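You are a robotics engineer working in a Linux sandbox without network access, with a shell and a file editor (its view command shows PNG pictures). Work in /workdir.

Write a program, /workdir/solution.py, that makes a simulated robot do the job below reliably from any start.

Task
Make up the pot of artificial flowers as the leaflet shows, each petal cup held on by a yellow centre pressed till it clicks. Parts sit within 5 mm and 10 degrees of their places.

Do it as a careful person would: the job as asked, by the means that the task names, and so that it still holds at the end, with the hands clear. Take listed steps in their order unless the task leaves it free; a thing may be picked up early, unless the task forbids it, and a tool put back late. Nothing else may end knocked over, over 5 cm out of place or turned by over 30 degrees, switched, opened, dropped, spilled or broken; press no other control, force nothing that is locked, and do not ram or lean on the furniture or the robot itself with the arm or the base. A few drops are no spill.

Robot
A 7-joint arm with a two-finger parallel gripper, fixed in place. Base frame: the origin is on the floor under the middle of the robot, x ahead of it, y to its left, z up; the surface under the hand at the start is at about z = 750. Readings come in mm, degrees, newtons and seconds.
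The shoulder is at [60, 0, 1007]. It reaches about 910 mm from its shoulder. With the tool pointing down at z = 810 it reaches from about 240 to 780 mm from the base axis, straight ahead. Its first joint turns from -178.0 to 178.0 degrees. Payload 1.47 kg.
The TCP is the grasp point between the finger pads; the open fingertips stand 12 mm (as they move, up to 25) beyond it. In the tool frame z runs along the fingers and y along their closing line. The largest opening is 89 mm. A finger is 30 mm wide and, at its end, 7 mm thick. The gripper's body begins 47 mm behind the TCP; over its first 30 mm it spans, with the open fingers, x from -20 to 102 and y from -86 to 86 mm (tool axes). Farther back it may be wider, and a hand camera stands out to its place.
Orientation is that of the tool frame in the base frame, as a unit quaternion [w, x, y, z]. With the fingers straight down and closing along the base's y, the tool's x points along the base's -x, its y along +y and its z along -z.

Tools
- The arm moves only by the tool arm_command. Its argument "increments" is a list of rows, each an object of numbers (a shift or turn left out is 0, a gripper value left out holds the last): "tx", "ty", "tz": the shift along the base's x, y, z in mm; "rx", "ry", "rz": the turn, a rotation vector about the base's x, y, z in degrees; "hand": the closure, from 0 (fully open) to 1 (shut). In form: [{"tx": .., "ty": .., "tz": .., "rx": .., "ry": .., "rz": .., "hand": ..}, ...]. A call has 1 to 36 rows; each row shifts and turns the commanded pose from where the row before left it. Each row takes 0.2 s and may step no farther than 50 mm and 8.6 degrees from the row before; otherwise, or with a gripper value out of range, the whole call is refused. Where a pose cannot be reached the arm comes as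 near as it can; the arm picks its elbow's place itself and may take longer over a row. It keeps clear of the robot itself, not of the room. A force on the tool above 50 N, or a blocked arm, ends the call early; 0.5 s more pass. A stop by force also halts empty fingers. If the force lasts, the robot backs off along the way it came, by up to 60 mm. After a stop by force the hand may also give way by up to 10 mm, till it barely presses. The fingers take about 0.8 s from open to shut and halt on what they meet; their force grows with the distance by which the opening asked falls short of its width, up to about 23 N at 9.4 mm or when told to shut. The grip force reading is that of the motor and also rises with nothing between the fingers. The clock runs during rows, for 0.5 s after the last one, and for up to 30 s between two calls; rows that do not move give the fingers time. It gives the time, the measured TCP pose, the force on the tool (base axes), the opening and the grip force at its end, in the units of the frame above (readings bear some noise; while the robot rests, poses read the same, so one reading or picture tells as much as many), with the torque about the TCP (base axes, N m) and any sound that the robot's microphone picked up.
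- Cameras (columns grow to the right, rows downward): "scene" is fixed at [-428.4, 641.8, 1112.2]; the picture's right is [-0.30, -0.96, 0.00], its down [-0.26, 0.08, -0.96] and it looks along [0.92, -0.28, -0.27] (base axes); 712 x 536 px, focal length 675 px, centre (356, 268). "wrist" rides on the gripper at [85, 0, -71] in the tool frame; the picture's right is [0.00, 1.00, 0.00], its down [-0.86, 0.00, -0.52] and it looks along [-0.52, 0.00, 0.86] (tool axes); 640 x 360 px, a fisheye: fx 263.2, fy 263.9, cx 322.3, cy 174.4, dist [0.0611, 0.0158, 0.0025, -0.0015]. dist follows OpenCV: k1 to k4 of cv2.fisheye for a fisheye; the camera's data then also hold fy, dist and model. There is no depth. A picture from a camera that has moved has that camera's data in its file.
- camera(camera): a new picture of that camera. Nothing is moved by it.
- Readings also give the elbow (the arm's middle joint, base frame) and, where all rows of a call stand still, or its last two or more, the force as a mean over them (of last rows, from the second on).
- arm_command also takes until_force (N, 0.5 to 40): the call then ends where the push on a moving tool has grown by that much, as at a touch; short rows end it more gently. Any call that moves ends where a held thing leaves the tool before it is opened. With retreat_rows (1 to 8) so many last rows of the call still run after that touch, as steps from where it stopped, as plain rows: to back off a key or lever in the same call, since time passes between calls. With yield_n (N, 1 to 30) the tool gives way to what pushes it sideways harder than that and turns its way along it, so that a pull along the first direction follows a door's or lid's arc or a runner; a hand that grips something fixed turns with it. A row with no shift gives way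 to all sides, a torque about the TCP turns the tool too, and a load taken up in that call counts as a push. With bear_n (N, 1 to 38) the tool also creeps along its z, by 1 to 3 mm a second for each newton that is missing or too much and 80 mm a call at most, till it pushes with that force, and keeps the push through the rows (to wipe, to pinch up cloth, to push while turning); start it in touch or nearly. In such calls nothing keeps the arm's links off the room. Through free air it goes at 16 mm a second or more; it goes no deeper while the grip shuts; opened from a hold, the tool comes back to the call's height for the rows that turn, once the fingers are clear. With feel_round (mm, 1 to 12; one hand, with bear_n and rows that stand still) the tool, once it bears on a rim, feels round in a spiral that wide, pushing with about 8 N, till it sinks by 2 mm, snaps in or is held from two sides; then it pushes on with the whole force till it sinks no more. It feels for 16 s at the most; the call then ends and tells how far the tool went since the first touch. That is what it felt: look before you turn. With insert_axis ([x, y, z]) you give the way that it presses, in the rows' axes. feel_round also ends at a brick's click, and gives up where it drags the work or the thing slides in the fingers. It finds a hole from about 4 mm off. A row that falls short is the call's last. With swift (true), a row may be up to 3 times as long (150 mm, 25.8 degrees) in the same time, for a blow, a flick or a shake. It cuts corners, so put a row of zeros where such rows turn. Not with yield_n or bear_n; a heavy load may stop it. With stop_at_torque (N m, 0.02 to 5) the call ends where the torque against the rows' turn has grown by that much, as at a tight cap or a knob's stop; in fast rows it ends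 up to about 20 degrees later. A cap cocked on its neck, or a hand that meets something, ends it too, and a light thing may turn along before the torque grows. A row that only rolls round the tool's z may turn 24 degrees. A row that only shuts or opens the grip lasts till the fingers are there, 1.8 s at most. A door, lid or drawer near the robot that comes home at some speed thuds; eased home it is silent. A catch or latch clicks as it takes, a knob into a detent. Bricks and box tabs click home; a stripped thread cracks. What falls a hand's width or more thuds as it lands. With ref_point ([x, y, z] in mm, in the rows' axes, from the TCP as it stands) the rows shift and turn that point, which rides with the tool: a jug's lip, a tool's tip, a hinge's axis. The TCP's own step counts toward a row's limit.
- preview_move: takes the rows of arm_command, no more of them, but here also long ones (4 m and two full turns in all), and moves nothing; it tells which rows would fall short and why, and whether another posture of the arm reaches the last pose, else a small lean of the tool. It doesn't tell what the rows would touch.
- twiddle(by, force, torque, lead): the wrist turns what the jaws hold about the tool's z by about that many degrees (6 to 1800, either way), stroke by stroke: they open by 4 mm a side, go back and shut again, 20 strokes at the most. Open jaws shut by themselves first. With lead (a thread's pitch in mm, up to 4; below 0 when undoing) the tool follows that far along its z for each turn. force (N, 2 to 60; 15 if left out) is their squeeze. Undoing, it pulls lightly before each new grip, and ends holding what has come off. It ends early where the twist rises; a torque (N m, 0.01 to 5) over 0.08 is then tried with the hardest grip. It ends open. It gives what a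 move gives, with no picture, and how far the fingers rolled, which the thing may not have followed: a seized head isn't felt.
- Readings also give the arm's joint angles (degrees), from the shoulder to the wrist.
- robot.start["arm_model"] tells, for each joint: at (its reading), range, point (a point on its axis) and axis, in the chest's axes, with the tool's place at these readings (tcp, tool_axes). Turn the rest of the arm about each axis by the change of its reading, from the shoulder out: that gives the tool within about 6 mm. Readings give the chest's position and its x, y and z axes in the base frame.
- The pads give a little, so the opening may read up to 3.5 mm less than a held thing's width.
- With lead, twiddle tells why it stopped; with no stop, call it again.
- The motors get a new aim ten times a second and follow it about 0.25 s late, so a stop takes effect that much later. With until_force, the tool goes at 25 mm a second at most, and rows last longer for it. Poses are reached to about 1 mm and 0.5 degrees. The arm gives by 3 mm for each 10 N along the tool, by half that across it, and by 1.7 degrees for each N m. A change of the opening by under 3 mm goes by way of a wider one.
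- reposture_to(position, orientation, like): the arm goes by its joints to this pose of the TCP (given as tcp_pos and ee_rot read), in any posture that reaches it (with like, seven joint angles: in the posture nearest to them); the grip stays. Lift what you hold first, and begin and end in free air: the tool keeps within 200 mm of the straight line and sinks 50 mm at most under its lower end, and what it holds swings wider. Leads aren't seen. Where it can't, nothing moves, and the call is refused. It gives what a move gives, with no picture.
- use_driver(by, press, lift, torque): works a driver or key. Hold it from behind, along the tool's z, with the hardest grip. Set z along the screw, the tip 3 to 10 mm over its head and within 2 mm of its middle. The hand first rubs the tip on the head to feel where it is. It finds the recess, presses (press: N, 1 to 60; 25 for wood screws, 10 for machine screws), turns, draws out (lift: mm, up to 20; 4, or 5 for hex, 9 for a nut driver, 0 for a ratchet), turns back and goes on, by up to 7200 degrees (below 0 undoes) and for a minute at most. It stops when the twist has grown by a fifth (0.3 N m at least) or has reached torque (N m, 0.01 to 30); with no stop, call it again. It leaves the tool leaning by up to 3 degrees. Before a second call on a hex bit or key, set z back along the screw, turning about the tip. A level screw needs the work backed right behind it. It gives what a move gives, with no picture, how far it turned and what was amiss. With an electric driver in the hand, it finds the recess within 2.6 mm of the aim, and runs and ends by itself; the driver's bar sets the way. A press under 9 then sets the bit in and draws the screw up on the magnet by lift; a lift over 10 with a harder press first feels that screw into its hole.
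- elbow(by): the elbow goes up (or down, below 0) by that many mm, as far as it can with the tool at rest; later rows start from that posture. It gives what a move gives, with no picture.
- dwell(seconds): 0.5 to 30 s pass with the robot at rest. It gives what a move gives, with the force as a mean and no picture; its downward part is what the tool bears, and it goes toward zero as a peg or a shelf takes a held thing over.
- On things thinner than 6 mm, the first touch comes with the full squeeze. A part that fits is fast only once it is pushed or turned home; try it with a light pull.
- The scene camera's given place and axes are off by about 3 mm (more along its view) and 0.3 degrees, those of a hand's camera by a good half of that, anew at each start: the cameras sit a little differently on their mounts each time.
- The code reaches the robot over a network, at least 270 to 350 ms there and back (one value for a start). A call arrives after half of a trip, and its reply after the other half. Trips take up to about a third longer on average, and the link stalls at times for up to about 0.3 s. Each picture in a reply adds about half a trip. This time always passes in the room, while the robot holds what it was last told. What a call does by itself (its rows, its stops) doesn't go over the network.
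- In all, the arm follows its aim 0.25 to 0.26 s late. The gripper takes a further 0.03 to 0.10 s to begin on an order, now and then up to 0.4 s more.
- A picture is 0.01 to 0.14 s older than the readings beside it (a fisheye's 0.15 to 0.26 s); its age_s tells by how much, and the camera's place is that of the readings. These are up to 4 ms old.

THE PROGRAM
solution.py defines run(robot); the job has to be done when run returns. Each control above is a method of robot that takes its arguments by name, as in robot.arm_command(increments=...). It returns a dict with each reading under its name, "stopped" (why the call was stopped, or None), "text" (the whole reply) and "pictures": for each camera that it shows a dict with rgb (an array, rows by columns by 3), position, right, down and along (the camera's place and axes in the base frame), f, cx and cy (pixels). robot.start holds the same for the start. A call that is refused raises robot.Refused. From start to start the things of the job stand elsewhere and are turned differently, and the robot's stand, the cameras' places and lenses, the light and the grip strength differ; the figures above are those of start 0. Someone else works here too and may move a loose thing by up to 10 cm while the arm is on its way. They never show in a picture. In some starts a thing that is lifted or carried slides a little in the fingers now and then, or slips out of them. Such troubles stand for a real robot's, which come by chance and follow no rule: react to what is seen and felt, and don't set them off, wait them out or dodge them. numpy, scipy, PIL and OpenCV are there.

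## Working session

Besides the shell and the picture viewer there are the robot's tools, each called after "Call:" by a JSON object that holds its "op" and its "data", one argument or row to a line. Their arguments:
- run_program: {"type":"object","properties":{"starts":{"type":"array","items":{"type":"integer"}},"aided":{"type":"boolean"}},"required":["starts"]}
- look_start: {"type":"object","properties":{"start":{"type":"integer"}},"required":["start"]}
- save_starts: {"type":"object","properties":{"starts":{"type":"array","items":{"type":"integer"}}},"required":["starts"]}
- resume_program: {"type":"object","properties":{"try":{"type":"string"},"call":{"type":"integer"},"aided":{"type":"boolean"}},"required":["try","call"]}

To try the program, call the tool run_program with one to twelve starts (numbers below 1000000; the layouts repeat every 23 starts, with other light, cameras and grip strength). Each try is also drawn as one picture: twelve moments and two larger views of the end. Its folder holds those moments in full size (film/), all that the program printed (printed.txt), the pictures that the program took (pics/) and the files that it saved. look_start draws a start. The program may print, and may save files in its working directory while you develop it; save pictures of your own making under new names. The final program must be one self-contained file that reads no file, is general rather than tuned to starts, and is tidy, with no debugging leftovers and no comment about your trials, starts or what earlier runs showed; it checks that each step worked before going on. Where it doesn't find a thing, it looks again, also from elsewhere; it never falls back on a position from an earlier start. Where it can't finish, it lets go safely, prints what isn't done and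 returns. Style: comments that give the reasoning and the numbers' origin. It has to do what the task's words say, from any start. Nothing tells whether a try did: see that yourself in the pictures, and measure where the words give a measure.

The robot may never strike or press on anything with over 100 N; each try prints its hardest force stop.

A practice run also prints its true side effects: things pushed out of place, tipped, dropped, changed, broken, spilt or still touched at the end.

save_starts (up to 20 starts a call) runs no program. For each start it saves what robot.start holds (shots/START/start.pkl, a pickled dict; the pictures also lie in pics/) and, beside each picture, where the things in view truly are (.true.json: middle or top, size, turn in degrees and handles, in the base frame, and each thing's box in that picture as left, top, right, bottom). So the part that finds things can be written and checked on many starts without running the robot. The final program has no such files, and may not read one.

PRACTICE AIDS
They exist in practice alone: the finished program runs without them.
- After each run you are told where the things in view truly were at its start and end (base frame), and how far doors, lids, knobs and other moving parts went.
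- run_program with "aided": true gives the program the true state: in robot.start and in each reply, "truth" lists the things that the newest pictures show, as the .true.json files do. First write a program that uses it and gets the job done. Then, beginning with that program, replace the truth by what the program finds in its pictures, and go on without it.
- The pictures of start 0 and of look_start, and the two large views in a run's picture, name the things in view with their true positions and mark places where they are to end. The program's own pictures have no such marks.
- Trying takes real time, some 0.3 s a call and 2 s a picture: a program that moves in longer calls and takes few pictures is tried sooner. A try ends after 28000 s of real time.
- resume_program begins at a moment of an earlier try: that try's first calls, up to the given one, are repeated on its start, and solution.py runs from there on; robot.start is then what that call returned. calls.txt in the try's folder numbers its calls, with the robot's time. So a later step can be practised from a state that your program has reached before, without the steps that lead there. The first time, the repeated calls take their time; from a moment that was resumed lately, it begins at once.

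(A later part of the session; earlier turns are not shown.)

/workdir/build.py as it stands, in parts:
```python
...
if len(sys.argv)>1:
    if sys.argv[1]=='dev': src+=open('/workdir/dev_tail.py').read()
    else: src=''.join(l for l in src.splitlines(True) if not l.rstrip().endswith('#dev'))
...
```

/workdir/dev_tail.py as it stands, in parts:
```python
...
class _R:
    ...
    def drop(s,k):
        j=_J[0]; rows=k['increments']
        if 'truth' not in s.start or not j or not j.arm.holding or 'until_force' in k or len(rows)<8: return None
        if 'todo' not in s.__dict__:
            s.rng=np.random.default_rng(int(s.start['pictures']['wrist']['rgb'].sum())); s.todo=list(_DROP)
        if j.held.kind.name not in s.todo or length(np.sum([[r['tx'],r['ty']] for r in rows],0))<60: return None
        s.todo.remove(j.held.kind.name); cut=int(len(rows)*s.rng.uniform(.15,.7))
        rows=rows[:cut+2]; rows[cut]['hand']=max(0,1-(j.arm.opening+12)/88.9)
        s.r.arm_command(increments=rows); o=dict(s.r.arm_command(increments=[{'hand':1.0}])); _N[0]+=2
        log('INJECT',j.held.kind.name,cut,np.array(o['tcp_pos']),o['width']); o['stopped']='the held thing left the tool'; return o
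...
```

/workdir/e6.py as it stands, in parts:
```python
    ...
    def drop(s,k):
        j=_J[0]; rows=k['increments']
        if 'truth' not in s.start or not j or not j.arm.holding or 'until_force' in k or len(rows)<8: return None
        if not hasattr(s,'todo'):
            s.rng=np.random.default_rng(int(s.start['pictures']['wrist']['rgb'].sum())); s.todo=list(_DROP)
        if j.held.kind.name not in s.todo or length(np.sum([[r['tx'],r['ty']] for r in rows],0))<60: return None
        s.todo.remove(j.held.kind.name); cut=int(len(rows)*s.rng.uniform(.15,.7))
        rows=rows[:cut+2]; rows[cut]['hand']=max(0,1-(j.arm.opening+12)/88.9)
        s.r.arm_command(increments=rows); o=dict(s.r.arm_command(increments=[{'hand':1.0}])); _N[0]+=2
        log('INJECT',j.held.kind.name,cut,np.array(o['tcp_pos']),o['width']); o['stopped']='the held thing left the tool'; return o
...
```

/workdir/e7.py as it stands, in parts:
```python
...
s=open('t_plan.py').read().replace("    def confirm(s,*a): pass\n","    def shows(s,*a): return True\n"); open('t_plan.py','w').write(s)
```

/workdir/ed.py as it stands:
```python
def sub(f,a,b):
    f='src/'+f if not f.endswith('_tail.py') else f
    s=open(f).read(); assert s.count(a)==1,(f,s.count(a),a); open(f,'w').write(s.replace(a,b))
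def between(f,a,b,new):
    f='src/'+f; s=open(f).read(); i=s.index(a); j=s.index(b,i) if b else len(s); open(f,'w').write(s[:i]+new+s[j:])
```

Call:
{"op": "run_program", "data": {
  "starts": [15,16,19],
  "aided": true
}}

```text
start 15: the program crashed; ended at 99 s after 50 calls; force stops 0; side effects: posy block is still touched; picture: runs/025_start15/film.png
truly, at the start (base frame, mm): square pot middle [461.0, -8.0, 791.0], turned -90.0 degrees; stem block middle [304.0, 22.0, 775.0], turned -69.0 degrees; flower stem middle [536.0, 112.0, 825.0], turned -90.0 degrees; petal cup middle [375.0, -102.0, 770.0], turned 177.0 degrees; flower stem middle [536.0, 167.0, 825.0], turned -90.0 degrees; petal cup middle [354.0, -188.0, 770.0], turned 139.0 degrees; flower stem middle [535.0, 222.0, 825.0], turned -90.0 degrees; petal cup middle [270.0, -59.0, 770.0], turned -17.0 degrees; flower stem middle [535.0, 277.0, 825.0], turned -90.0 degrees; petal cup middle [269.0, -196.0, 770.0], turned 153.0 degrees; leaf sprig middle [458.0, 97.0, 773.0], turned 90.0 degrees; leaf sprig middle [407.0, 284.0, 773.0], turned -110.0 degrees; leaf sprig middle [247.0, 75.0, 770.0], turned -21.0 degrees; leaf sprig middle [368.0, 316.0, 768.0], turned 134.0 degrees; bud spike middle [522.0, -168.0, 848.0], turned -90.0 degrees; flower centre middle [562.0, -220.0, 770.0], turned 69.0 degrees
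truly, at the end (base frame, mm): square pot middle [461.0, -8.0, 791.0], turned -90.0 degrees; stem block middle [304.0, 21.0, 799.0], turned -69.0 degrees; flower stem middle [536.0, 112.0, 825.0], turned -90.0 degrees; petal cup middle [375.0, -102.0, 770.0], turned 177.0 degrees; flower stem middle [536.0, 167.0, 825.0], turned -90.0 degrees; petal cup middle [354.0, -188.0, 770.0], turned 139.0 degrees; flower stem middle [535.0, 222.0, 825.0], turned -90.0 degrees; petal cup middle [270.0, -59.0, 770.0], turned -17.0 degrees; flower stem middle [535.0, 277.0, 825.0], turned -90.0 degrees; petal cup middle [269.0, -196.0, 770.0], turned 153.0 degrees; leaf sprig middle [458.0, 97.0, 773.0], turned 90.0 degrees; leaf sprig middle [407.0, 284.0, 773.0], turned -110.0 degrees; leaf sprig middle [247.0, 75.0, 770.0], turned -21.0 degrees; leaf sprig middle [368.0, 316.0, 768.0], turned 134.0 degrees; bud spike middle [522.0, -168.0, 848.0], turned -90.0 degrees; flower centre middle [562.0, -220.0, 770.0], turned 69.0 degrees
Traceback (most recent call last):
  File "solution.py", line 2131, in run
    try: _run(_R(robot))
         ~~~~^^^^^^^^^^^
  File "solution.py", line 2076, in run
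    empty = Job(robot).make_up()
  File "solution.py", line 2066, in make_up
    self.persist(self.fill, *place)
    ~~~~~~~~~~~~^^^^^^^^^^^^^^^^^^^
  File "solution.py", line 2043, in persist
    step(*arguments)
    ~~~~^^^^^^^^^^^^
  File "solution.py", line 2031, in fill
    self.insert(kind, hole)
    ~~~~~~~~~~~^^^^^^^^^^^^
  File "solution.py", line 1978, in insert
    tool, seat = self.approach(kind, hole), self.seat(kind, hole)
                 ~~~~~~~~~~~~~^^^^^^^^^^^^
  File "solution.py", line 1944, in approach
    self.track_pot(self.look(self.scene.all(POT)[0].middle, 200, 5, [bearing(tool.R[:, 0])]), 0.0)
                   ~~~~~~~~~^^^^^^^^^^^^^^^^^^^^^^^^^^^^^^^^^^^^^^^^^^^^^^^^^^^^^^^^^^^^^^^^
  File "solution.py", line 1355, in look
    self.travel(best[1])
    ~~~~~~~~~~~^^^^^^^^^
  File "solution.py", line 1305, in travel
    if not arm.follow(poses + [goal]):
           ~~~~~~~~~~^^^^^^^^^^^^^^^^
  File "solution.py", line 1044, in follow
    self.call("arm_command", increments=rows, **options)
    ~~~~~~~~~^^^^^^^^^^^^^^^^^^^^^^^^^^^^^^^^^^^^^^^^^^^
  File "solution.py", line 1034, in call
    self.note(getattr(self.robot, control)(**arguments))
              ~~~~~~~~~~~~~~~~~~~~~~~~~~~~^^^^^^^^^^^^^
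  File "solution.py", line 2109, in f
    o=s.drop(k) if n=='arm_command' else None
      ~~~~~~^^^
  File "solution.py", line 2102, in drop
    if j.held.kind.name not in s.todo or length(np.sum([[r['tx'],r['ty']] for r in rows],0))<60: return None
       ^^^^^^^^^^^^^^^^^^^^^^^^^^^^^^
TypeError: argument of type 'function' is not iterable

start 16: the program crashed; ended at 97 s after 51 calls; force stops 0; side effects: posy block is still touched; picture: runs/025_start16/film.png
truly, at the start (base frame, mm): square pot middle [394.0, 462.0, 791.0], turned 150.0 degrees; stem block middle [349.0, 334.0, 775.0], turned -52.0 degrees; flower stem middle [398.0, 578.0, 825.0], turned -44.0 degrees; petal cup middle [495.0, 322.0, 770.0], turned 176.0 degrees; flower stem middle [359.0, 616.0, 825.0], turned -44.0 degrees; petal cup middle [527.0, 251.0, 770.0], turned -44.0 degrees; flower stem middle [319.0, 654.0, 825.0], turned -44.0 degrees; petal cup middle [421.0, 267.0, 770.0], turned 136.0 degrees; flower stem middle [280.0, 693.0, 825.0], turned -44.0 degrees; petal cup middle [394.0, 169.0, 763.0], turned 75.0 degrees; leaf sprig middle [168.0, 635.0, 768.0], turned 180.0 degrees; leaf sprig middle [484.0, 502.0, 773.0], turned 43.0 degrees; leaf sprig middle [246.0, 328.0, 768.0], turned -1.0 degrees; leaf sprig middle [159.0, 525.0, 773.0], turned 144.0 degrees; bud spike middle [588.0, 371.0, 848.0], turned -44.0 degrees; flower centre middle [720.0, 219.0, 762.0], turned -148.0 degrees
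truly, at the end (base frame, mm): square pot middle [394.0, 462.0, 791.0], turned 150.0 degrees; stem block middle [348.0, 335.0, 800.0], turned -52.0 degrees; flower stem middle [398.0, 578.0, 825.0], turned -44.0 degrees; petal cup middle [495.0, 322.0, 770.0], turned 176.0 degrees; flower stem middle [359.0, 616.0, 825.0], turned -44.0 degrees; petal cup middle [527.0, 251.0, 770.0], turned -44.0 degrees; flower stem middle [319.0, 654.0, 825.0], turned -44.0 degrees; petal cup middle [421.0, 267.0, 770.0], turned 136.0 degrees; petal cup middle [394.0, 169.0, 763.0], turned 75.0 degrees; leaf sprig middle [168.0, 635.0, 768.0], turned 180.0 degrees; leaf sprig middle [484.0, 502.0, 773.0], turned 43.0 degrees; leaf sprig middle [246.0, 328.0, 768.0], turned -1.0 degrees; leaf sprig middle [159.0, 525.0, 773.0], turned 144.0 degrees; bud spike middle [589.0, 372.0, 848.0], turned -44.0 degrees; flower centre middle [720.0, 219.0, 762.0], turned -148.0 degrees; flower centre middle [646.0, 309.0, 770.0], turned -14.0 degrees
Traceback (most recent call last):
  File "solution.py", line 2131, in run
    try: _run(_R(robot))
         ~~~~^^^^^^^^^^^
  File "solution.py", line 2076, in run
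    empty = Job(robot).make_up()
  File "solution.py", line 2066, in make_up
    self.persist(self.fill, *place)
    ~~~~~~~~~~~~^^^^^^^^^^^^^^^^^^^
  File "solution.py", line 2043, in persist
    step(*arguments)
    ~~~~^^^^^^^^^^^^
  File "solution.py", line 2031, in fill
    self.insert(kind, hole)
    ~~~~~~~~~~~^^^^^^^^^^^^
  File "solution.py", line 1978, in insert
    tool, seat = self.approach(kind, hole), self.seat(kind, hole)
                 ~~~~~~~~~~~~~^^^^^^^^^^^^
  File "solution.py", line 1944, in approach
    self.track_pot(self.look(self.scene.all(POT)[0].middle, 200, 5, [bearing(tool.R[:, 0])]), 0.0)
                   ~~~~~~~~~^^^^^^^^^^^^^^^^^^^^^^^^^^^^^^^^^^^^^^^^^^^^^^^^^^^^^^^^^^^^^^^^
  File "solution.py", line 1355, in look
    self.travel(best[1])
    ~~~~~~~~~~~^^^^^^^^^
  File "solution.py", line 1305, in travel
    if not arm.follow(poses + [goal]):
           ~~~~~~~~~~^^^^^^^^^^^^^^^^
  File "solution.py", line 1044, in follow
    self.call("arm_command", increments=rows, **options)
    ~~~~~~~~~^^^^^^^^^^^^^^^^^^^^^^^^^^^^^^^^^^^^^^^^^^^
  File "solution.py", line 1034, in call
    self.note(getattr(self.robot, control)(**arguments))
              ~~~~~~~~~~~~~~~~~~~~~~~~~~~~^^^^^^^^^^^^^
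  File "solution.py", line 2109, in f
    o=s.drop(k) if n=='arm_command' else None
      ~~~~~~^^^
  File "solution.py", line 2102, in drop
    if j.held.kind.name not in s.todo or length(np.sum([[r['tx'],r['ty']] for r in rows],0))<60: return None
       ^^^^^^^^^^^^^^^^^^^^^^^^^^^^^^
TypeError: argument of type 'function' is not iterable

start 19: the program crashed; ended at 94 s after 46 calls; force stops 0; side effects: posy block is still touched; picture: runs/025_start19/film.png
truly, at the start (base frame, mm): square pot middle [320.0, 460.0, 791.0], turned -46.0 degrees; stem block middle [249.0, 369.0, 775.0], turned -36.0 degrees; flower stem middle [291.0, 598.0, 825.0], turned -46.0 degrees; petal cup middle [349.0, 328.0, 770.0], turned -46.0 degrees; flower stem middle [253.0, 638.0, 825.0], turned -46.0 degrees; petal cup middle [422.0, 255.0, 770.0], turned 73.0 degrees; flower stem middle [215.0, 678.0, 825.0], turned -46.0 degrees; petal cup middle [301.0, 280.0, 771.0], turned -15.0 degrees; flower stem middle [177.0, 717.0, 825.0], turned -46.0 degrees; petal cup middle [321.0, 193.0, 770.0], turned -60.0 degrees; leaf sprig middle [139.0, 406.0, 773.0], turned -152.0 degrees; leaf sprig middle [-11.0, 602.0, 770.0], turned -72.0 degrees; leaf sprig middle [139.0, 544.0, 773.0], turned 24.0 degrees; leaf sprig middle [41.0, 497.0, 773.0], turned 22.0 degrees; bud spike middle [475.0, 386.0, 848.0], turned -46.0 degrees; flower centre middle [550.0, 269.0, 770.0], turned 6.0 degrees
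truly, at the end (base frame, mm): square pot middle [320.0, 460.0, 791.0], turned -46.0 degrees; stem block middle [249.0, 370.0, 799.0], turned -37.0 degrees; flower stem middle [291.0, 598.0, 825.0], turned -46.0 degrees; petal cup middle [349.0, 328.0, 770.0], turned -46.0 degrees; flower stem middle [253.0, 638.0, 825.0], turned -46.0 degrees; petal cup middle [422.0, 255.0, 770.0], turned 73.0 degrees; flower stem middle [215.0, 678.0, 825.0], turned -46.0 degrees; petal cup middle [301.0, 280.0, 771.0], turned -15.0 degrees; flower stem middle [177.0, 717.0, 825.0], turned -46.0 degrees; petal cup middle [321.0, 193.0, 770.0], turned -60.0 degrees; leaf sprig middle [139.0, 406.0, 773.0], turned -152.0 degrees; leaf sprig middle [-11.0, 602.0, 770.0], turned -72.0 degrees; leaf sprig middle [139.0, 544.0, 773.0], turned 24.0 degrees; leaf sprig middle [41.0, 497.0, 773.0], turned 22.0 degrees; bud spike middle [475.0, 386.0, 848.0], turned -46.0 degrees; flower centre middle [510.0, 205.0, 770.0], turned 139.0 degrees
Traceback (most recent call last):
  File "solution.py", line 2131, in run
    try: _run(_R(robot))
         ~~~~^^^^^^^^^^^
  File "solution.py", line 2076, in run
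    empty = Job(robot).make_up()
  File "solution.py", line 2066, in make_up
    self.persist(self.fill, *place)
    ~~~~~~~~~~~~^^^^^^^^^^^^^^^^^^^
  File "solution.py", line 2043, in persist
    step(*arguments)
    ~~~~^^^^^^^^^^^^
  File "solution.py", line 2031, in fill
    self.insert(kind, hole)
    ~~~~~~~~~~~^^^^^^^^^^^^
  File "solution.py", line 1978, in insert
    tool, seat = self.approach(kind, hole), self.seat(kind, hole)
                 ~~~~~~~~~~~~~^^^^^^^^^^^^
  File "solution.py", line 1944, in approach
    self.track_pot(self.look(self.scene.all(POT)[0].middle, 200, 5, [bearing(tool.R[:, 0])]), 0.0)
                   ~~~~~~~~~^^^^^^^^^^^^^^^^^^^^^^^^^^^^^^^^^^^^^^^^^^^^^^^^^^^^^^^^^^^^^^^^
  File "solution.py", line 1355, in look
    self.travel(best[1])
    ~~~~~~~~~~~^^^^^^^^^
  File "solution.py", line 1305, in travel
    if not arm.follow(poses + [goal]):
           ~~~~~~~~~~^^^^^^^^^^^^^^^^
  File "solution.py", line 1044, in follow
    self.call("arm_command", increments=rows, **options)
    ~~~~~~~~~^^^^^^^^^^^^^^^^^^^^^^^^^^^^^^^^^^^^^^^^^^^
  File "solution.py", line 1034, in call
    self.note(getattr(self.robot, control)(**arguments))
              ~~~~~~~~~~~~~~~~~~~~~~~~~~~~^^^^^^^^^^^^^
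  File "solution.py", line 2109, in f
    o=s.drop(k) if n=='arm_command' else None
      ~~~~~~^^^
  File "solution.py", line 2102, in drop
    if j.held.kind.name not in s.todo or length(np.sum([[r['tx'],r['ty']] for r in rows],0))<60: return None
       ^^^^^^^^^^^^^^^^^^^^^^^^^^^^^^
TypeError: argument of type 'function' is not iterable
```

```bash
cd /workdir && python - <<'E'
from ed import *
sub('dev_tail.py',"if not hasattr(s,'todo'):","if 'todo' not in s.__dict__:")
E
python build.py dev && grep -n "todo" solution.py | head -4; sed -n 250,274p src/g_worker.py; cat src/e_find.py
```

```text
2133 lines
2100:        if 'todo' not in s.__dict__:
2101:            s.rng=np.random.default_rng(int(s.start['pictures']['wrist']['rgb'].sum())); s.todo=list(_DROP)
2102:        if j.held.kind.name not in s.todo or length(np.sum([[r['tx'],r['ty']] for r in rows],0))<60: return None
2103:        s.todo.remove(j.held.kind.name); cut=int(len(rows)*s.rng.uniform(.15,.7))
                    else (45, ([180], [0]))
            thing.views = [self.look(thing.pose.along(kind.height * 0.6), 125 + kind.height * 0.5, slant,
                                     toward + np.array(side)) for side in sides]
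            scene.fit_resting(thing, thing.views)
            if not thing.sunk and (thing.score < 0.8 or not kind.long and thing.tilt > 45):
                other = scene.explain(kind, thing.middle, thing.views)
                if other and other.score > thing.score + 0.03 and scene.borne_out(other, thing.views, thing):
                    thing.pose, thing.score = other.pose, other.score
            log("inspect", thing, "moved", thing.middle - before.middle, "scores", [match(thing, [p]) for p in thing.views])  #dev
            if not self.shows(thing, thing.views):
                raise Lost(thing, f"the {kind.name} is not where it was taken to be")
            if abs(thing.pose.z @ before.pose.z) > cos(25) and length(thing.middle - before.middle) < 20:
                return

    @staticmethod
    def shows(thing, pictures):
        return match(thing, pictures) > 0.85 * LEAST_SCORE[thing.kind]

    # ---- planning

    def placing(self, kind, in_hand, opening, seats, without):
        """The best tool pose that puts a part so held on one of the (cost, pose) seats: (cost, (cost, tool, seat))."""
        room = Room(self.scene, without)
        options = [(cost + angle(tool.z, -UP) / 50 + self.facing_cost(kind, tool, seat), tool, seat)
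                   for cost, seat in seats for tool in tools_round(kind, seat, in_hand, 15.0)]


# ---------------------------------------------------------------------------------------------------------- finding

def top_view(pictures, colour, points):
    """One colour's map over a table of level points: the mean of the pictures, the near ones counting most."""
    total, weights = np.zeros(points.shape[:2]), np.zeros(points.shape[:2])
    for picture in pictures:
        weight = picture.shows(points) * (300 / length(points - picture.camera.p)) ** 4
        total += weight * picture.read(colour, picture.project(points))
        weights += weight
    return total / (weights + 1e-6), weights > 0


def level_grid(pose, xs, ys):
    return pose.to_world(np.stack(np.meshgrid(xs, ys, [0.0], indexing="ij"), -1)[:, :, 0])


def find_mat(pictures):
    """The mat: a rectangle without wood just inside its edge and with wood just outside. None if none shows."""
    step = 5.0
    points = level_grid(Pose(UP * MAT_Z), np.arange(-500, 1000, step), np.arange(-1000, 1000, step))
    bare, seen = top_view(pictures, BARE, points)
    bare = np.where(seen, bare, 0.5).astype(np.float32)
    best = (-1.0, None)
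    for yaw in np.arange(-90, 90, 2.5):
        reach = np.arange(-390, 391, step)
        beyond = (np.abs(level_grid(flat_pose(0 * UP, -yaw), reach, reach)[..., :2]) - MAT_HALF).max(-1)
        inside, outside = np.abs(beyond + 14) < 12, np.abs(beyond - 12) < 10
        scores = cv2.filter2D(bare, -1, (inside / inside.sum() - outside / outside.sum()).astype(np.float32))
        if scores.max() > best[0]:
            place = points[np.unravel_index(scores.argmax(), scores.shape)]
            best = (scores.max(), flat_pose(place, yaw + 180 * (heading(yaw) @ place < 0)))
    mat = Thing(MAT, best[1])
    return mat if fit(mat, pictures, level_moves(6, 1.5)) > 0.55 else None


def mat_colour(pictures, mat):
    """The mat's red, green and blue, with green as 1. It is grey, so this is the light's and the camera's cast."""
    points = level_grid(mat.pose, np.arange(-150, 150, 8.0), np.arange(-300, 300, 8.0)).reshape(-1, 3)
    colours = []
    for picture in pictures:
        at = np.round(picture.project(points[picture.shows(points)])).astype(int)
        colours.append(picture.rgb[at[:, 1], at[:, 0]] + 0.5)
    colours = np.concatenate(colours)
    colours = colours[colours[:, 1] > 0.85 * np.median(colours[:, 1])]
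    return np.median(colours / colours[:, 1:2], 0)


def by_score(things):
    return sorted(things, key=lambda thing: -thing.score)


def nearest(pictures, point, count):
    showing = [picture for picture in pictures if picture.shows(point)]
    return sorted(showing, key=lambda picture: length(picture.camera.p - point))[:count]


# How each kind may rest: (tilt, its spread, most height above the ground), the usual way first. Parts may lean on
# other things or hang over the mat's edge.
RESTS = {POT: [(0, 0, 0)], BLOCK: [(0, 0, 0), (90, 0, 0), (180, 0, 0)], HOLDER: [(0, 0, 0)],
         SPRIG: [(78, 5, 0), (75, 15, 12), (115, 15, 8)],
         STEM: [(88, 2, 0), (85, 18, 15)], SPIKE: [(88, 2, 0), (85, 15, 15)],
         CUP: [(0, 0, 0), (30, 12, 2)], CENTRE: [(0, 0, 0), (90, 0, 0)]}
# What shows of it from above: (colour, height above the mat, size of the patch, how much it stands out at the least).
SIGNS = {POT: [(GREEN, 60, 60, 0.3)], BLOCK: [(GREEN, 34, 44, 0.35)], HOLDER: [(TAN, 28, 16, 0.27)],
         SPRIG: [(GREEN, 18, 22, 0.2)], STEM: [(GREEN, 3, 10, 0.2)], SPIKE: [(LIME, 4, 14, 0.24)],
         CUP: [(LIME, 6, 12, 0.12), (PALE, 8, 36, 0.25)], CENTRE: [(YELLOW, 3, 10, 0.15)]}
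LEAST_SCORE = {POT: 0.55, BLOCK: 0.45, HOLDER: 0.35, SPRIG: 0.4, STEM: 0.45, SPIKE: 0.45, CUP: 0.35, CENTRE: 0.5}


class Scene:
    """What is known of the table: the mat, the leaflet and the things."""

    def __init__(self, mat):
        self.mat, self.leaflet, self.things = mat, None, []
        self.ghosts = []                # things that a closer look did not bear out

    def all(self, kind):
        return [thing for thing in self.things if thing.kind is kind]

    def loose(self, kind):
        return [thing for thing in self.all(kind) if thing.home is None]

    def beyond_mat(self, points):
        return (np.abs(self.mat.pose.to_local(points)[..., :2]) - MAT_HALF).max(-1)

    def ground(self, points):
        return np.where(self.beyond_mat(points) < 0, MAT_Z, TABLE_Z)

    def before_leaflet(self, points):
        """How far points are from the leaflet, taken as a wedge 200 mm deep behind its leaning face."""
        x, y, z = np.moveaxis(self.leaflet.pose.to_local(points), -1, 0)
        return np.max([z * sin(LEAFLET_LEAN) - x * cos(LEAFLET_LEAN), np.abs(y) - LEAFLET_HALF,
                       z - LEAFLET_SLOPE * cos(LEAFLET_LEAN), x - 200], 0)

    def find_leaflet(self, pictures):
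        """The leaflet stands behind the mat. Where it doesn't show, the whole strip behind the mat is kept off."""
        behind = self.mat.pose * Pose([MAT_HALF[0] + 60, 0, TABLE_Z - MAT_Z])
        tries = [Thing(LEAFLET, behind.moved(behind.R[:, 1] * side)) for side in (-70, 0, 70)]
        for leaflet in tries:
            fit(leaflet, pictures, np.r_[shifts(25, behind.R.T[:2]), turns(5, UP)], slacks=(20, 8, 2))
        self.leaflet = by_score(tries)[0]
        if self.leaflet.score < 0.4:
            self.leaflet.pose = behind.moved(behind.R[:, 0] * -40)

    def unexplained(self, pictures, but=None):
        """The pictures without what the known things cover in them."""
        shapes = [thing.balls()[:, :3] for thing in self.things if thing is not but]
        return [picture.without(shapes) for picture in pictures]

    def signs(self, kind, pictures):
        """Places that have the kind's colour and no known thing, best first. The holders are part of the mat; a loose
        thing may have rolled off it and been moved by another 100 mm, but then it has wood round it."""
        step, places, reach = 2.5, [], MAT_HALF + (0 if kind is HOLDER else 180)
        grid = level_grid(self.mat.pose, *(np.arange(-h, h, step) for h in reach))
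        bare, seen = top_view(pictures, BARE, grid)
        on_table = ndimage.uniform_filter(np.maximum(seen - bare, self.beyond_mat(grid) < 0), int(80 / step)) > 0.3
        pictures = self.unexplained(pictures)
        for colour, height, size, least in SIGNS[kind]:
            points = grid + UP * height
            shown, _ = top_view(pictures, colour, points)
            patch = ndimage.uniform_filter(shown, int(size / step) | 1)
            around = ndimage.uniform_filter(shown, int(3 * size / step) | 1)
            patch = ndimage.gaussian_filter(patch - around, 1)
            peaks = (patch == ndimage.maximum_filter(patch, int(size / step) | 1)) & (patch > least)
            peaks &= on_table & (self.before_leaflet(points) > -12)
            places += zip(patch[peaks], points[peaks])
        return [place for _, place in sorted(places, key=lambda found: -found[0])]

    def resting(self, kind, place, rest, views):
        """The likeliest of many random poses in which a kind may rest with its middle about over a place. A box's
        outline changes as it turns, so it is tried sector by sector."""
        tilt, spread, raised = rest
        sector, count = (360, 1500 if kind.long else 200) if kind.round else (15, 50)
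        sparse, best = kind.balls[::max(len(kind.balls) // 60, 1)], []
        for yaw in np.arange(0, 360 if tilt == 90 else 90, sector):
            axes = turn(UP * RANDOM.uniform(yaw, yaw + sector, (count, 1))) \
                @ turn(heading(90) * RANDOM.normal(tilt, spread, (count, 1)))
            middles = place + RANDOM.standard_normal((count, 3)) * SIGNS[kind][0][2] / 6
            lowest = (axes[:, 2] @ (sparse[:, :3] - UP * kind.middle).T - sparse[:, 3]).min(1)
            middles[:, 2] = self.ground(middles) - (lowest if tilt else -kind.middle) + RANDOM.uniform(0, raised, count)
            feet = middles - axes[..., 2] * kind.middle
            scores = Outline(Thing(kind, Pose(feet[0], axes[0])), views, 4.0).score(feet, axes)
            best += [Thing(kind, Pose(feet[i], axes[i]), scores[i]) for i in np.argsort(-scores)[:2]]
        return [thing for thing in by_score(best)[:2 if kind.long else 1] if thing.score > 0.5 * LEAST_SCORE[kind]]

    def fit_resting(self, thing, views, size=1.0, slacks=(4.0, 2.0, 1.0)):
        """Fits a loose thing, which may be off by about 3 mm times `size`. The ground's height is known better than
        pictures tell it, so a thing is taken to stand flat on it unless they plainly say otherwise."""
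        kind = thing.kind
        if thing.sunk:
            moves = np.r_[shifts(2 * size, np.eye(3)[:2]), turns(0.5, np.eye(3)[:2]), shifts(0.5, UP)]
            return fit(thing, views, moves, contrast=0.5)
        if not kind.round:
            moves = np.r_[level_moves(3 * size, 4 * size), shifts(0.7 * size, UP)]
        elif kind is CENTRE:
            moves = np.r_[level_moves(3 * size, 10 * size * (thing.tilt > 45)), shifts(1.5 * size, UP)]
        else:
            moves = free_moves(thing, 3 * size, (8 if kind is CUP else 4) * size)
        fit(thing, views, moves, slacks=slacks)
        if not kind.long and thing.tilt < 20:
            flats = [Thing(kind, flat_pose([*thing.middle[:2], ground], thing.pose.yaw))
                     for ground in np.unique(self.ground(thing.middle + heading([0, 90, 180, 270]) * 8))]
            for flat in flats:
                fit(flat, views, level_moves(1.5, 0.0 if kind.round else 0.7), slacks=slacks[-2:])
            if by_score(flats)[0].score > thing.score - 0.08:
                thing.pose = by_score(flats)[0].pose
        return thing.score

    def explain(self, kind, place, views):
        """The thing of that kind that suits the views best at a place, or None. A centre or a block looks much alike
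        either way round, so on its side it is tried both ways."""
        tries = [thing for rest in RESTS[kind] for thing in self.resting(kind, place, rest, views)]
        for thing in tries:
            self.fit_resting(thing, views, slacks=(3.0, 2.0, 1.5))
        for thing in [thing.upended() for thing in tries if kind in (CENTRE, BLOCK) and thing.tilt > 45]:
            self.fit_resting(thing, views, 0.5, slacks=(2.0, 1.5))
            tries.append(thing)
        if kind is BLOCK and tries and by_score(tries)[0].score < 0.75:
            # It may lean on something; with three more ways to move, a fit has to be plainly better to count.
            tries.append(Thing(kind, by_score(tries)[0].pose))
            tries[-1].score = fit(tries[-1], views, np.r_[shifts(4), turns(10)], slacks=(6.0, 3.0, 2.0, 1.5)) - 0.08
        return next((thing for thing in by_score(tries)
                     if min(thing.pose.p[2], thing.pose.along(kind.height)[2]) > TABLE_Z - 4), None)

    def borne_out(self, thing, views, but=None):
        """Whether two views at least show a thing, in what the known things (`but` one) leave open."""
        least = LEAST_SCORE[thing.kind] + 0.1 * sum(ghost.kind is thing.kind and length(ghost.middle - thing.middle) < 15
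                                                    for ghost in self.ghosts)
        views = self.unexplained(views, but)
        scores = sorted([0.0] + [match(thing, [view]) for view in views])
        return match(thing, views) > least and scores[-2] > 0.7 * least

    def find(self, kind, pictures, count):
        """Adds up to `count` things of a kind that are not known yet."""
        places = self.signs(kind, pictures)[:2 * count + 6]
        for thing in by_score(filter(None, [self.explain(kind, at, nearest(pictures, at, 4)) for at in places])):
            if count and self.borne_out(thing, nearest(pictures, thing.middle, 4)):
                self.things.append(thing)
                count -= 1

    def find_standing(self, pictures):
        """Adds the stems and the spike that stand in holders."""
        for holder in self.all(HOLDER):
            foot = holder.pose.along(HOLDER_FLOOR)
            if any(length(thing.pose.p - foot) < 12 for thing in self.all(STEM) + self.all(SPIKE)):
                continue
            views = nearest(pictures, foot + UP * 100, 4)
            tries = [Thing(kind, Pose(foot), sunk=HOLDER.height - HOLDER_FLOOR + 6) for kind in (STEM, SPIKE)]
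            for thing in tries:
                fit(thing, views, np.r_[shifts(1.5, np.eye(3)[:2]), turns(1.0, np.eye(3)[:2])], slacks=(3.0, 1.5))
            self.things += [thing for thing in by_score(tries)[:1] if thing.score > 0.2]
```

Call:
{"op": "run_program", "data": {
  "starts": [15,16,19],
  "aided": true
}}

```text
start 15: the program ran to its end; ended at 3045 s after 1218 calls; force stops 0; side effects: none; picture: runs/026_start15/film.png
truly, at the start (base frame, mm): square pot middle [461.0, -8.0, 791.0], turned -90.0 degrees; stem block middle [304.0, 22.0, 775.0], turned -69.0 degrees; flower stem middle [536.0, 112.0, 825.0], turned -90.0 degrees; petal cup middle [375.0, -102.0, 770.0], turned 177.0 degrees; flower stem middle [536.0, 167.0, 825.0], turned -90.0 degrees; petal cup middle [354.0, -188.0, 770.0], turned 139.0 degrees; flower stem middle [535.0, 222.0, 825.0], turned -90.0 degrees; petal cup middle [270.0, -59.0, 770.0], turned -17.0 degrees; flower stem middle [535.0, 277.0, 825.0], turned -90.0 degrees; petal cup middle [269.0, -196.0, 770.0], turned 153.0 degrees; leaf sprig middle [458.0, 97.0, 773.0], turned 90.0 degrees; leaf sprig middle [407.0, 284.0, 773.0], turned -110.0 degrees; leaf sprig middle [247.0, 75.0, 770.0], turned -21.0 degrees; leaf sprig middle [368.0, 316.0, 768.0], turned 134.0 degrees; bud spike middle [522.0, -168.0, 848.0], turned -90.0 degrees; flower centre middle [562.0, -220.0, 770.0], turned 69.0 degrees
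truly, at the end (base frame, mm): square pot middle [461.0, -8.0, 791.0], turned -90.0 degrees; stem block middle [461.0, -8.0, 819.0], turned -90.0 degrees; flower stem middle [460.0, 24.0, 870.0], turned -125.0 degrees; petal cup middle [462.0, -60.0, 927.0], turned -180.0 degrees; flower stem middle [462.0, -39.0, 870.0], turned -137.0 degrees; petal cup middle [514.0, -7.0, 927.0], turned 94.0 degrees; flower stem middle [493.0, -7.0, 870.0], turned 168.0 degrees; petal cup middle [408.0, -7.0, 927.0], turned 146.0 degrees; flower stem middle [429.0, -8.0, 870.0], turned -35.0 degrees; petal cup middle [459.0, 45.0, 927.0], turned -180.0 degrees; leaf sprig middle [489.0, -36.0, 855.0], turned 8.0 degrees; leaf sprig middle [489.0, 21.0, 855.0], turned 173.0 degrees; leaf sprig middle [433.0, -36.0, 855.0], turned -54.0 degrees; leaf sprig middle [432.0, 21.0, 855.0], turned -83.0 degrees; bud spike middle [292.0, -289.0, 761.0], turned -98.0 degrees; flower centre middle [463.0, -62.0, 933.0], turned 65.0 degrees
Setback: it slipped out of the fingers.
Setback: it slipped out of the fingers.
Setback: it slipped out of the fingers.
Setback: it slipped out of the fingers.
Setback: it slipped out of the fingers.
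Setback: the bud spike does not show in the fingers.
Setback: the pot is not to be seen.
Setback: the pot is not to be seen.
Setback: the pot is not to be seen.
Setback: the pot is not to be seen.
Setback: the pot is not to be seen.
Setback: the pot is not to be seen.
Setback: the pot is not to be seen.
Setback: the pot is not to be seen.
Setback: the pot is not to be seen.
Setback: the pot is not to be seen.
Setback: the pot is not to be seen.
Setback: the pot is not to be seen.
Setback: the pot is not to be seen.
Setback: the pot is not to be seen.
Setback: the pot is not to be seen.
Setback: the pot is not to be seen.
Not done: the bud spike at hole (0, 0) of the block.

start 16: the program ran to its end; ended at 2505 s after 1073 calls; force stops 0; side effects: none; picture: runs/026_start16/film.png
truly, at the start (base frame, mm): square pot middle [394.0, 462.0, 791.0], turned 150.0 degrees; stem block middle [349.0, 334.0, 775.0], turned -52.0 degrees; flower stem middle [398.0, 578.0, 825.0], turned -44.0 degrees; petal cup middle [495.0, 322.0, 770.0], turned 176.0 degrees; flower stem middle [359.0, 616.0, 825.0], turned -44.0 degrees; petal cup middle [527.0, 251.0, 770.0], turned -44.0 degrees; flower stem middle [319.0, 654.0, 825.0], turned -44.0 degrees; petal cup middle [421.0, 267.0, 770.0], turned 136.0 degrees; flower stem middle [280.0, 693.0, 825.0], turned -44.0 degrees; petal cup middle [394.0, 169.0, 763.0], turned 75.0 degrees; leaf sprig middle [168.0, 635.0, 768.0], turned 180.0 degrees; leaf sprig middle [484.0, 502.0, 773.0], turned 43.0 degrees; leaf sprig middle [246.0, 328.0, 768.0], turned -1.0 degrees; leaf sprig middle [159.0, 525.0, 773.0], turned 144.0 degrees; bud spike middle [588.0, 371.0, 848.0], turned -44.0 degrees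; flower centre middle [720.0, 219.0, 762.0], turned -148.0 degrees
truly, at the end (base frame, mm): 
Setback: it slipped out of the fingers.
Setback: it slipped out of the fingers.
Setback: it slipped out of the fingers.
Setback: it slipped out of the fingers.
Setback: the fingers missed the petal cup.
Setback: the fingers missed the petal cup.
Setback: the fingers missed the petal cup.
Setback: the fingers missed the petal cup.
Setback: the fingers missed the petal cup.
Setback: the fingers missed the petal cup.
Setback: the fingers missed the petal cup.
Setback: the fingers missed the petal cup.
Setback: the fingers missed the petal cup.
Setback: it slipped out of the fingers.
Setback: it slipped out of the fingers.
Setback: the bud spike does not show in the fingers.
Setback: the fingers missed the petal cup.
Setback: the fingers missed the petal cup.
Setback: the fingers missed the petal cup.
Setback: the fingers missed the petal cup.
Setback: the fingers missed the petal cup.
Setback: the fingers missed the petal cup.
Setback: the fingers missed the petal cup.
Setback: the fingers missed the petal cup.
Setback: the fingers missed the petal cup.
Not done: the petal cup at hole (0, -1) of the block.
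Not done: the flower centre at hole (0, -1) of the block.

start 19: the program ran to its end; ended at 4452 s after 1439 calls; force stops 0; side effects: posy leaf1 on the floor; picture: runs/026_start19/film.png
truly, at the start (base frame, mm): square pot middle [320.0, 460.0, 791.0], turned -46.0 degrees; stem block middle [249.0, 369.0, 775.0], turned -36.0 degrees; flower stem middle [291.0, 598.0, 825.0], turned -46.0 degrees; petal cup middle [349.0, 328.0, 770.0], turned -46.0 degrees; flower stem middle [253.0, 638.0, 825.0], turned -46.0 degrees; petal cup middle [422.0, 255.0, 770.0], turned 73.0 degrees; flower stem middle [215.0, 678.0, 825.0], turned -46.0 degrees; petal cup middle [301.0, 280.0, 771.0], turned -15.0 degrees; flower stem middle [177.0, 717.0, 825.0], turned -46.0 degrees; petal cup middle [321.0, 193.0, 770.0], turned -60.0 degrees; leaf sprig middle [139.0, 406.0, 773.0], turned -152.0 degrees; leaf sprig middle [-11.0, 602.0, 770.0], turned -72.0 degrees; leaf sprig middle [139.0, 544.0, 773.0], turned 24.0 degrees; leaf sprig middle [41.0, 497.0, 773.0], turned 22.0 degrees; bud spike middle [475.0, 386.0, 848.0], turned -46.0 degrees; flower centre middle [550.0, 269.0, 770.0], turned 6.0 degrees
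truly, at the end (base frame, mm): square pot middle [326.0, 467.0, 791.0], turned -41.0 degrees; stem block middle [327.0, 467.0, 819.0], turned -41.0 degrees; flower stem middle [350.0, 446.0, 870.0], turned -52.0 degrees; petal cup middle [366.0, 431.0, 927.0], turned 176.0 degrees; flower stem middle [347.0, 491.0, 870.0], turned -175.0 degrees; petal cup middle [361.0, 507.0, 927.0], turned 66.0 degrees; flower stem middle [303.0, 488.0, 870.0], turned 127.0 degrees; petal cup middle [292.0, 428.0, 927.0], turned 26.0 degrees; flower stem middle [306.0, 443.0, 870.0], turned 43.0 degrees; petal cup middle [287.0, 502.0, 927.0], turned 147.0 degrees; leaf sprig middle [287.0, 464.0, 855.0], turned -48.0 degrees; leaf sprig middle [330.0, 427.0, 856.0], turned -137.0 degrees; leaf sprig middle [324.0, 506.0, 856.0], turned 34.0 degrees; bud spike middle [324.0, 466.0, 896.0], turned 14.0 degrees; flower centre middle [291.0, 427.0, 933.0], turned 83.0 degrees; flower centre middle [362.0, 508.0, 933.0], turned -73.0 degrees
Setback: it slipped out of the fingers.
Setback: it slipped out of the fingers.
Setback: there is no clear way there.
Left out: no leaf sprig is to be found.
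Setback: it slipped out of the fingers.
Setback: a finger met something on its way to the flower stem.
Setback: it slipped out of the fingers.
Setback: it slipped out of the fingers.
Setback: the flower centre cannot be grasped where it is.
Setback: the flower centre is not where it was taken to be.
Setback: the flower centre is not where it was taken to be.
Setback: the flower centre is not where it was taken to be.
Setback: the flower centre is not where it was taken to be.
Setback: the flower centre is not where it was taken to be.
Setback: the fingers missed the flower centre.
Setback: the flower centre is not where it was taken to be.
Setback: the fingers missed the flower centre.
Setback: it slipped out of the fingers.
Left out: no leaf sprig is to be found.
Setback: the flower centre is not where it was taken to be.
Setback: the flower centre is not where it was taken to be.
Setback: the flower centre is not where it was taken to be.
Setback: the flower centre is not where it was taken to be.
Setback: the flower centre is not where it was taken to be.
Setback: there is no clear way there.
Left out: no flower centre is to be found.
Not done: the leaf sprig at hole (1, -1) of the block.
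Not done: the flower centre at hole (0, -1) of the block.
```

```bash
cd /workdir; cat sm.py | head -30; cat lg.sh; for s in 15 16 19; do echo == $s; grep -n "INJECT\|END" runs/026_start$s/log.txt | cut -c1-150; done; W=190 ./lg.sh 026_start15 "INJECT bud" 6 30
```

```text
import sys,glob,re
for d in sorted(glob.glob(f'runs/{sys.argv[1]}_*'),key=lambda s:int(s.split('start')[1])):
    L=open(d+'/log.txt').read().splitlines()
    ev=[]
    for l in L:
        m=re.match(r'c(\d+) p(-?\d+) (PRINT|INJECT|nudge|travel|put down|Traceback|met )(.*)',l)
        if m: ev.append('p%s %s'%(m[2],(m[4].replace('Setback: ','').strip()[:52] if m[3]=='PRINT' else m[3]+m[4][:12])))
        elif 'left the tool' in l: ev.append('SLIP')
    print(d[5:],L[-1][:40],'|','; '.join(ev)[:int(sys.argv[2]) if len(sys.argv)>2 else 500])
#!/bin/bash
# lg.sh RUN pattern before after [nth]
f=runs/$1/log.txt
n=$(grep -n -- "$2" $f | sed -n "${5:-1}p" | cut -d: -f1)
sed -n "$((n-$3>0?n-$3:1)),$((n+$4))p" $f | grep -v "elbow\|out of reach" | sed 's/the force on the tool changed by as much as was asked; the commanded pose now lies on the row.s line, as far along as the tool got//' | cut -c1-${W:-175}
== 15
25:c78 p25 INJECT leaf sprig 7 [414.0 382.7 982.6] 0.00
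78:c228 p61 INJECT flower stem 12 [516.4 14.1 1028.7] 0.10
131:c364 p97 INJECT petal cup 6 [353.1 -188.7 1002.1] 0.00
182:c505 p136 INJECT flower centre 4 [348.6 -276.0 1000.4] 0.00
237:c632 p171 INJECT bud spike 5 [522.9 -185.0 1144.1] 0.10
443:c1218 p346 END cpu 184 real 4847
== 16
10:c51 p18 INJECT stem block 8 [372.3 466.1 957.4] 0.20
49:c157 p40 INJECT leaf sprig 9 [204.9 587.3 984.4] 0.00
108:c310 p81 INJECT flower stem 9 [335.6 564.4 1028.6] 0.00
161:c456 p115 INJECT petal cup 12 [481.9 411.6 989.4] 0.00
269:c709 p177 INJECT flower centre 3 [584.8 157.2 983.0] 0.00
312:c821 p205 INJECT bud spike 3 [585.4 349.5 1085.9] 0.00
411:c1073 p272 END cpu 142 real 3863
== 19
11:c49 p18 INJECT stem block 6 [261.4 447.6 949.2] 0.00
40:c115 p37 INJECT leaf sprig 10 [-13.6 562.2 944.3] 0.00
108:c334 p105 INJECT flower stem 18 [300.0 557.1 1051.6] 0.10
169:c471 p142 INJECT petal cup 9 [347.2 279.6 991.6] 0.10
219:c595 p181 INJECT flower centre 13 [393.0 401.9 1001.6] 0.00
434:c1178 p311 INJECT bud spike 7 [422.1 389.5 1141.7] 0.00
508:c1439 p406 END cpu 711 real 6732
c617 p167 == bud spike (0 0)
c621 p169 inspect <spike [521.6 -168.2 848.4] t0.4 b65 s0.63> moved [0.4 0.6 0.1] scores (0.60 0.65)
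c621 p169 fetch <spike [521.6 -168.2 848.4] t0.4 b65 s0.63> cost 0.04 0.00 (0.14)
c624 p170 pregrasp <spike [521.6 -168.2 848.4] t0.4 b65 s0.63> scores (0.60 0.65 0.53)
c627 p170 grasp (155 0 0 9 14) width 14.80 force [-0.2 -0.2 -1.2] err [-0.2 0.6 0.2]
c630 p171 held <spike [521.7 -192.3 898.1] t0.5 b46 s0.51> foot [0.3 -0.5 0.4] turn 0.29 (0.51 0.52) shows 0.43
c632 p171 INJECT bud spike 5 [522.9 -185.0 1144.1] 0.10
c632 p171 PRINT Setback: it slipped out of the fingers.
c638 p174 search <spike [503.0 -356.5 758.9] t92.9 b-99 s0.88>
c638 p174 stock
c638 p174 == bud spike (0 0)
c643 p176 inspect <spike [503.3 -354.7 759.7] t91.8 b-99 s0.86> moved [0.5 1.7 2.1] scores (0.84 0.88)
c643 p176 fetch <spike [503.3 -354.7 759.7] t91.8 b-99 s0.86> cost 6.90 0.00 (8.09)
c647 p177 pregrasp <spike [503.3 -354.7 759.7] t91.8 b-99 s0.86> scores (0.84 0.88 0.88)
c649 p177 grasp (150 60 -12 4 14) width 15.20 force [-0.1 -0.3 0.9] err [0.3 -0.4 0.6]
c651 p178 held <spike [502.1 -356.9 784.6] t91.8 b-98 s0.80> foot [-0.2 -2.5 -0.3] turn 0.95 (0.80 0.78) shows 0.00
c653 p179 held <spike [476.9 -354.6 784.0] t91.4 b-98 s0.80> foot [-0.7 -2.4 0.4] turn 1.02 (0.80 0.78) shows 0.00
c656 p180 held <spike [402.0 -405.0 783.5] t91.1 b-97 s0.79> foot [-0.8 -2.3 1.5] turn 1.09 (0.79 0.80) shows 0.00
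c656 p180 PRINT Setback: the bud spike does not show in the fingers.
c660 p180 put down bud spike [498.0 -193.6 761.5] 88.00 at [1.8 -0.4 -1.1] True
c668 p182 inspect <spike [480.0 -277.5 763.3] t88.1 b-104 s0.93> moved [6.1 -1.3 -1.3] scores (0.92 0.94)
c668 p182 == bud spike (0 0)
c672 p184 inspect <spike [479.9 -277.3 763.4] t87.9 b-104 s0.93> moved [-0.2 0.2 0.2] scores (0.92 0.94)
c672 p184 fetch <spike [479.9 -277.3 763.4] t87.9 b-104 s0.93> cost 3.68 0.00 (3.69)
c676 p185 pregrasp <spike [479.9 -277.3 763.4] t87.9 b-104 s0.93> scores (0.92 0.94 0.91)
c679 p185 grasp (150 40 -12 4 14) width 14.80 force [-0.2 0.7 0.0] err [0.4 -0.3 -0.1]
c683 p186 held <spike [453.7 -276.7 789.8] t88.6 b-103 s0.75> foot [1.0 -1.2 -0.9] turn 0.66 (0.75 0.77) shows 0.73
c687 p187 track <holes [461.2 -6.3 819.0] t0.0 b0 s0.04> [0.4 1.4 0.0] -0.00 0.01 1
c689 p188 track <holes [464.1 -9.3 819.0] t0.0 b-0 s0.02> [3.2 -1.6 0.0] -0.35 -0.04 1
c693 p190 find pot <pot [462.1 -7.7 791.0] t0.0 b92 s0.34>
c693 p190 PRINT Setback: the pot is not to be seen.
c697 p190 put down bud spike [373.0 -251.5 761.5] 88.00 at [1.6 1.6 -1.0] True
c705 p192 inspect <spike [296.9 -286.5 763.5] t88.0 b-154 s0.95> moved [1.5 1.9 -1.0] scores (0.94 0.96)
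c705 p192 == bud spike (0 0)
c709 p194 inspect <spike [296.9 -286.6 763.6] t87.9 b-154 s0.95> moved [-0.0 -0.0 0.2] scores (0.94 0.97)
c709 p194 fetch <spike [296.9 -286.6 763.6] t87.9 b-154 s0.95> cost 3.57 0.00 (3.58)
c712 p195 pregrasp <spike [296.9 -286.6 763.6] t87.9 b-154 s0.95> scores (0.94 0.97 0.93)
```

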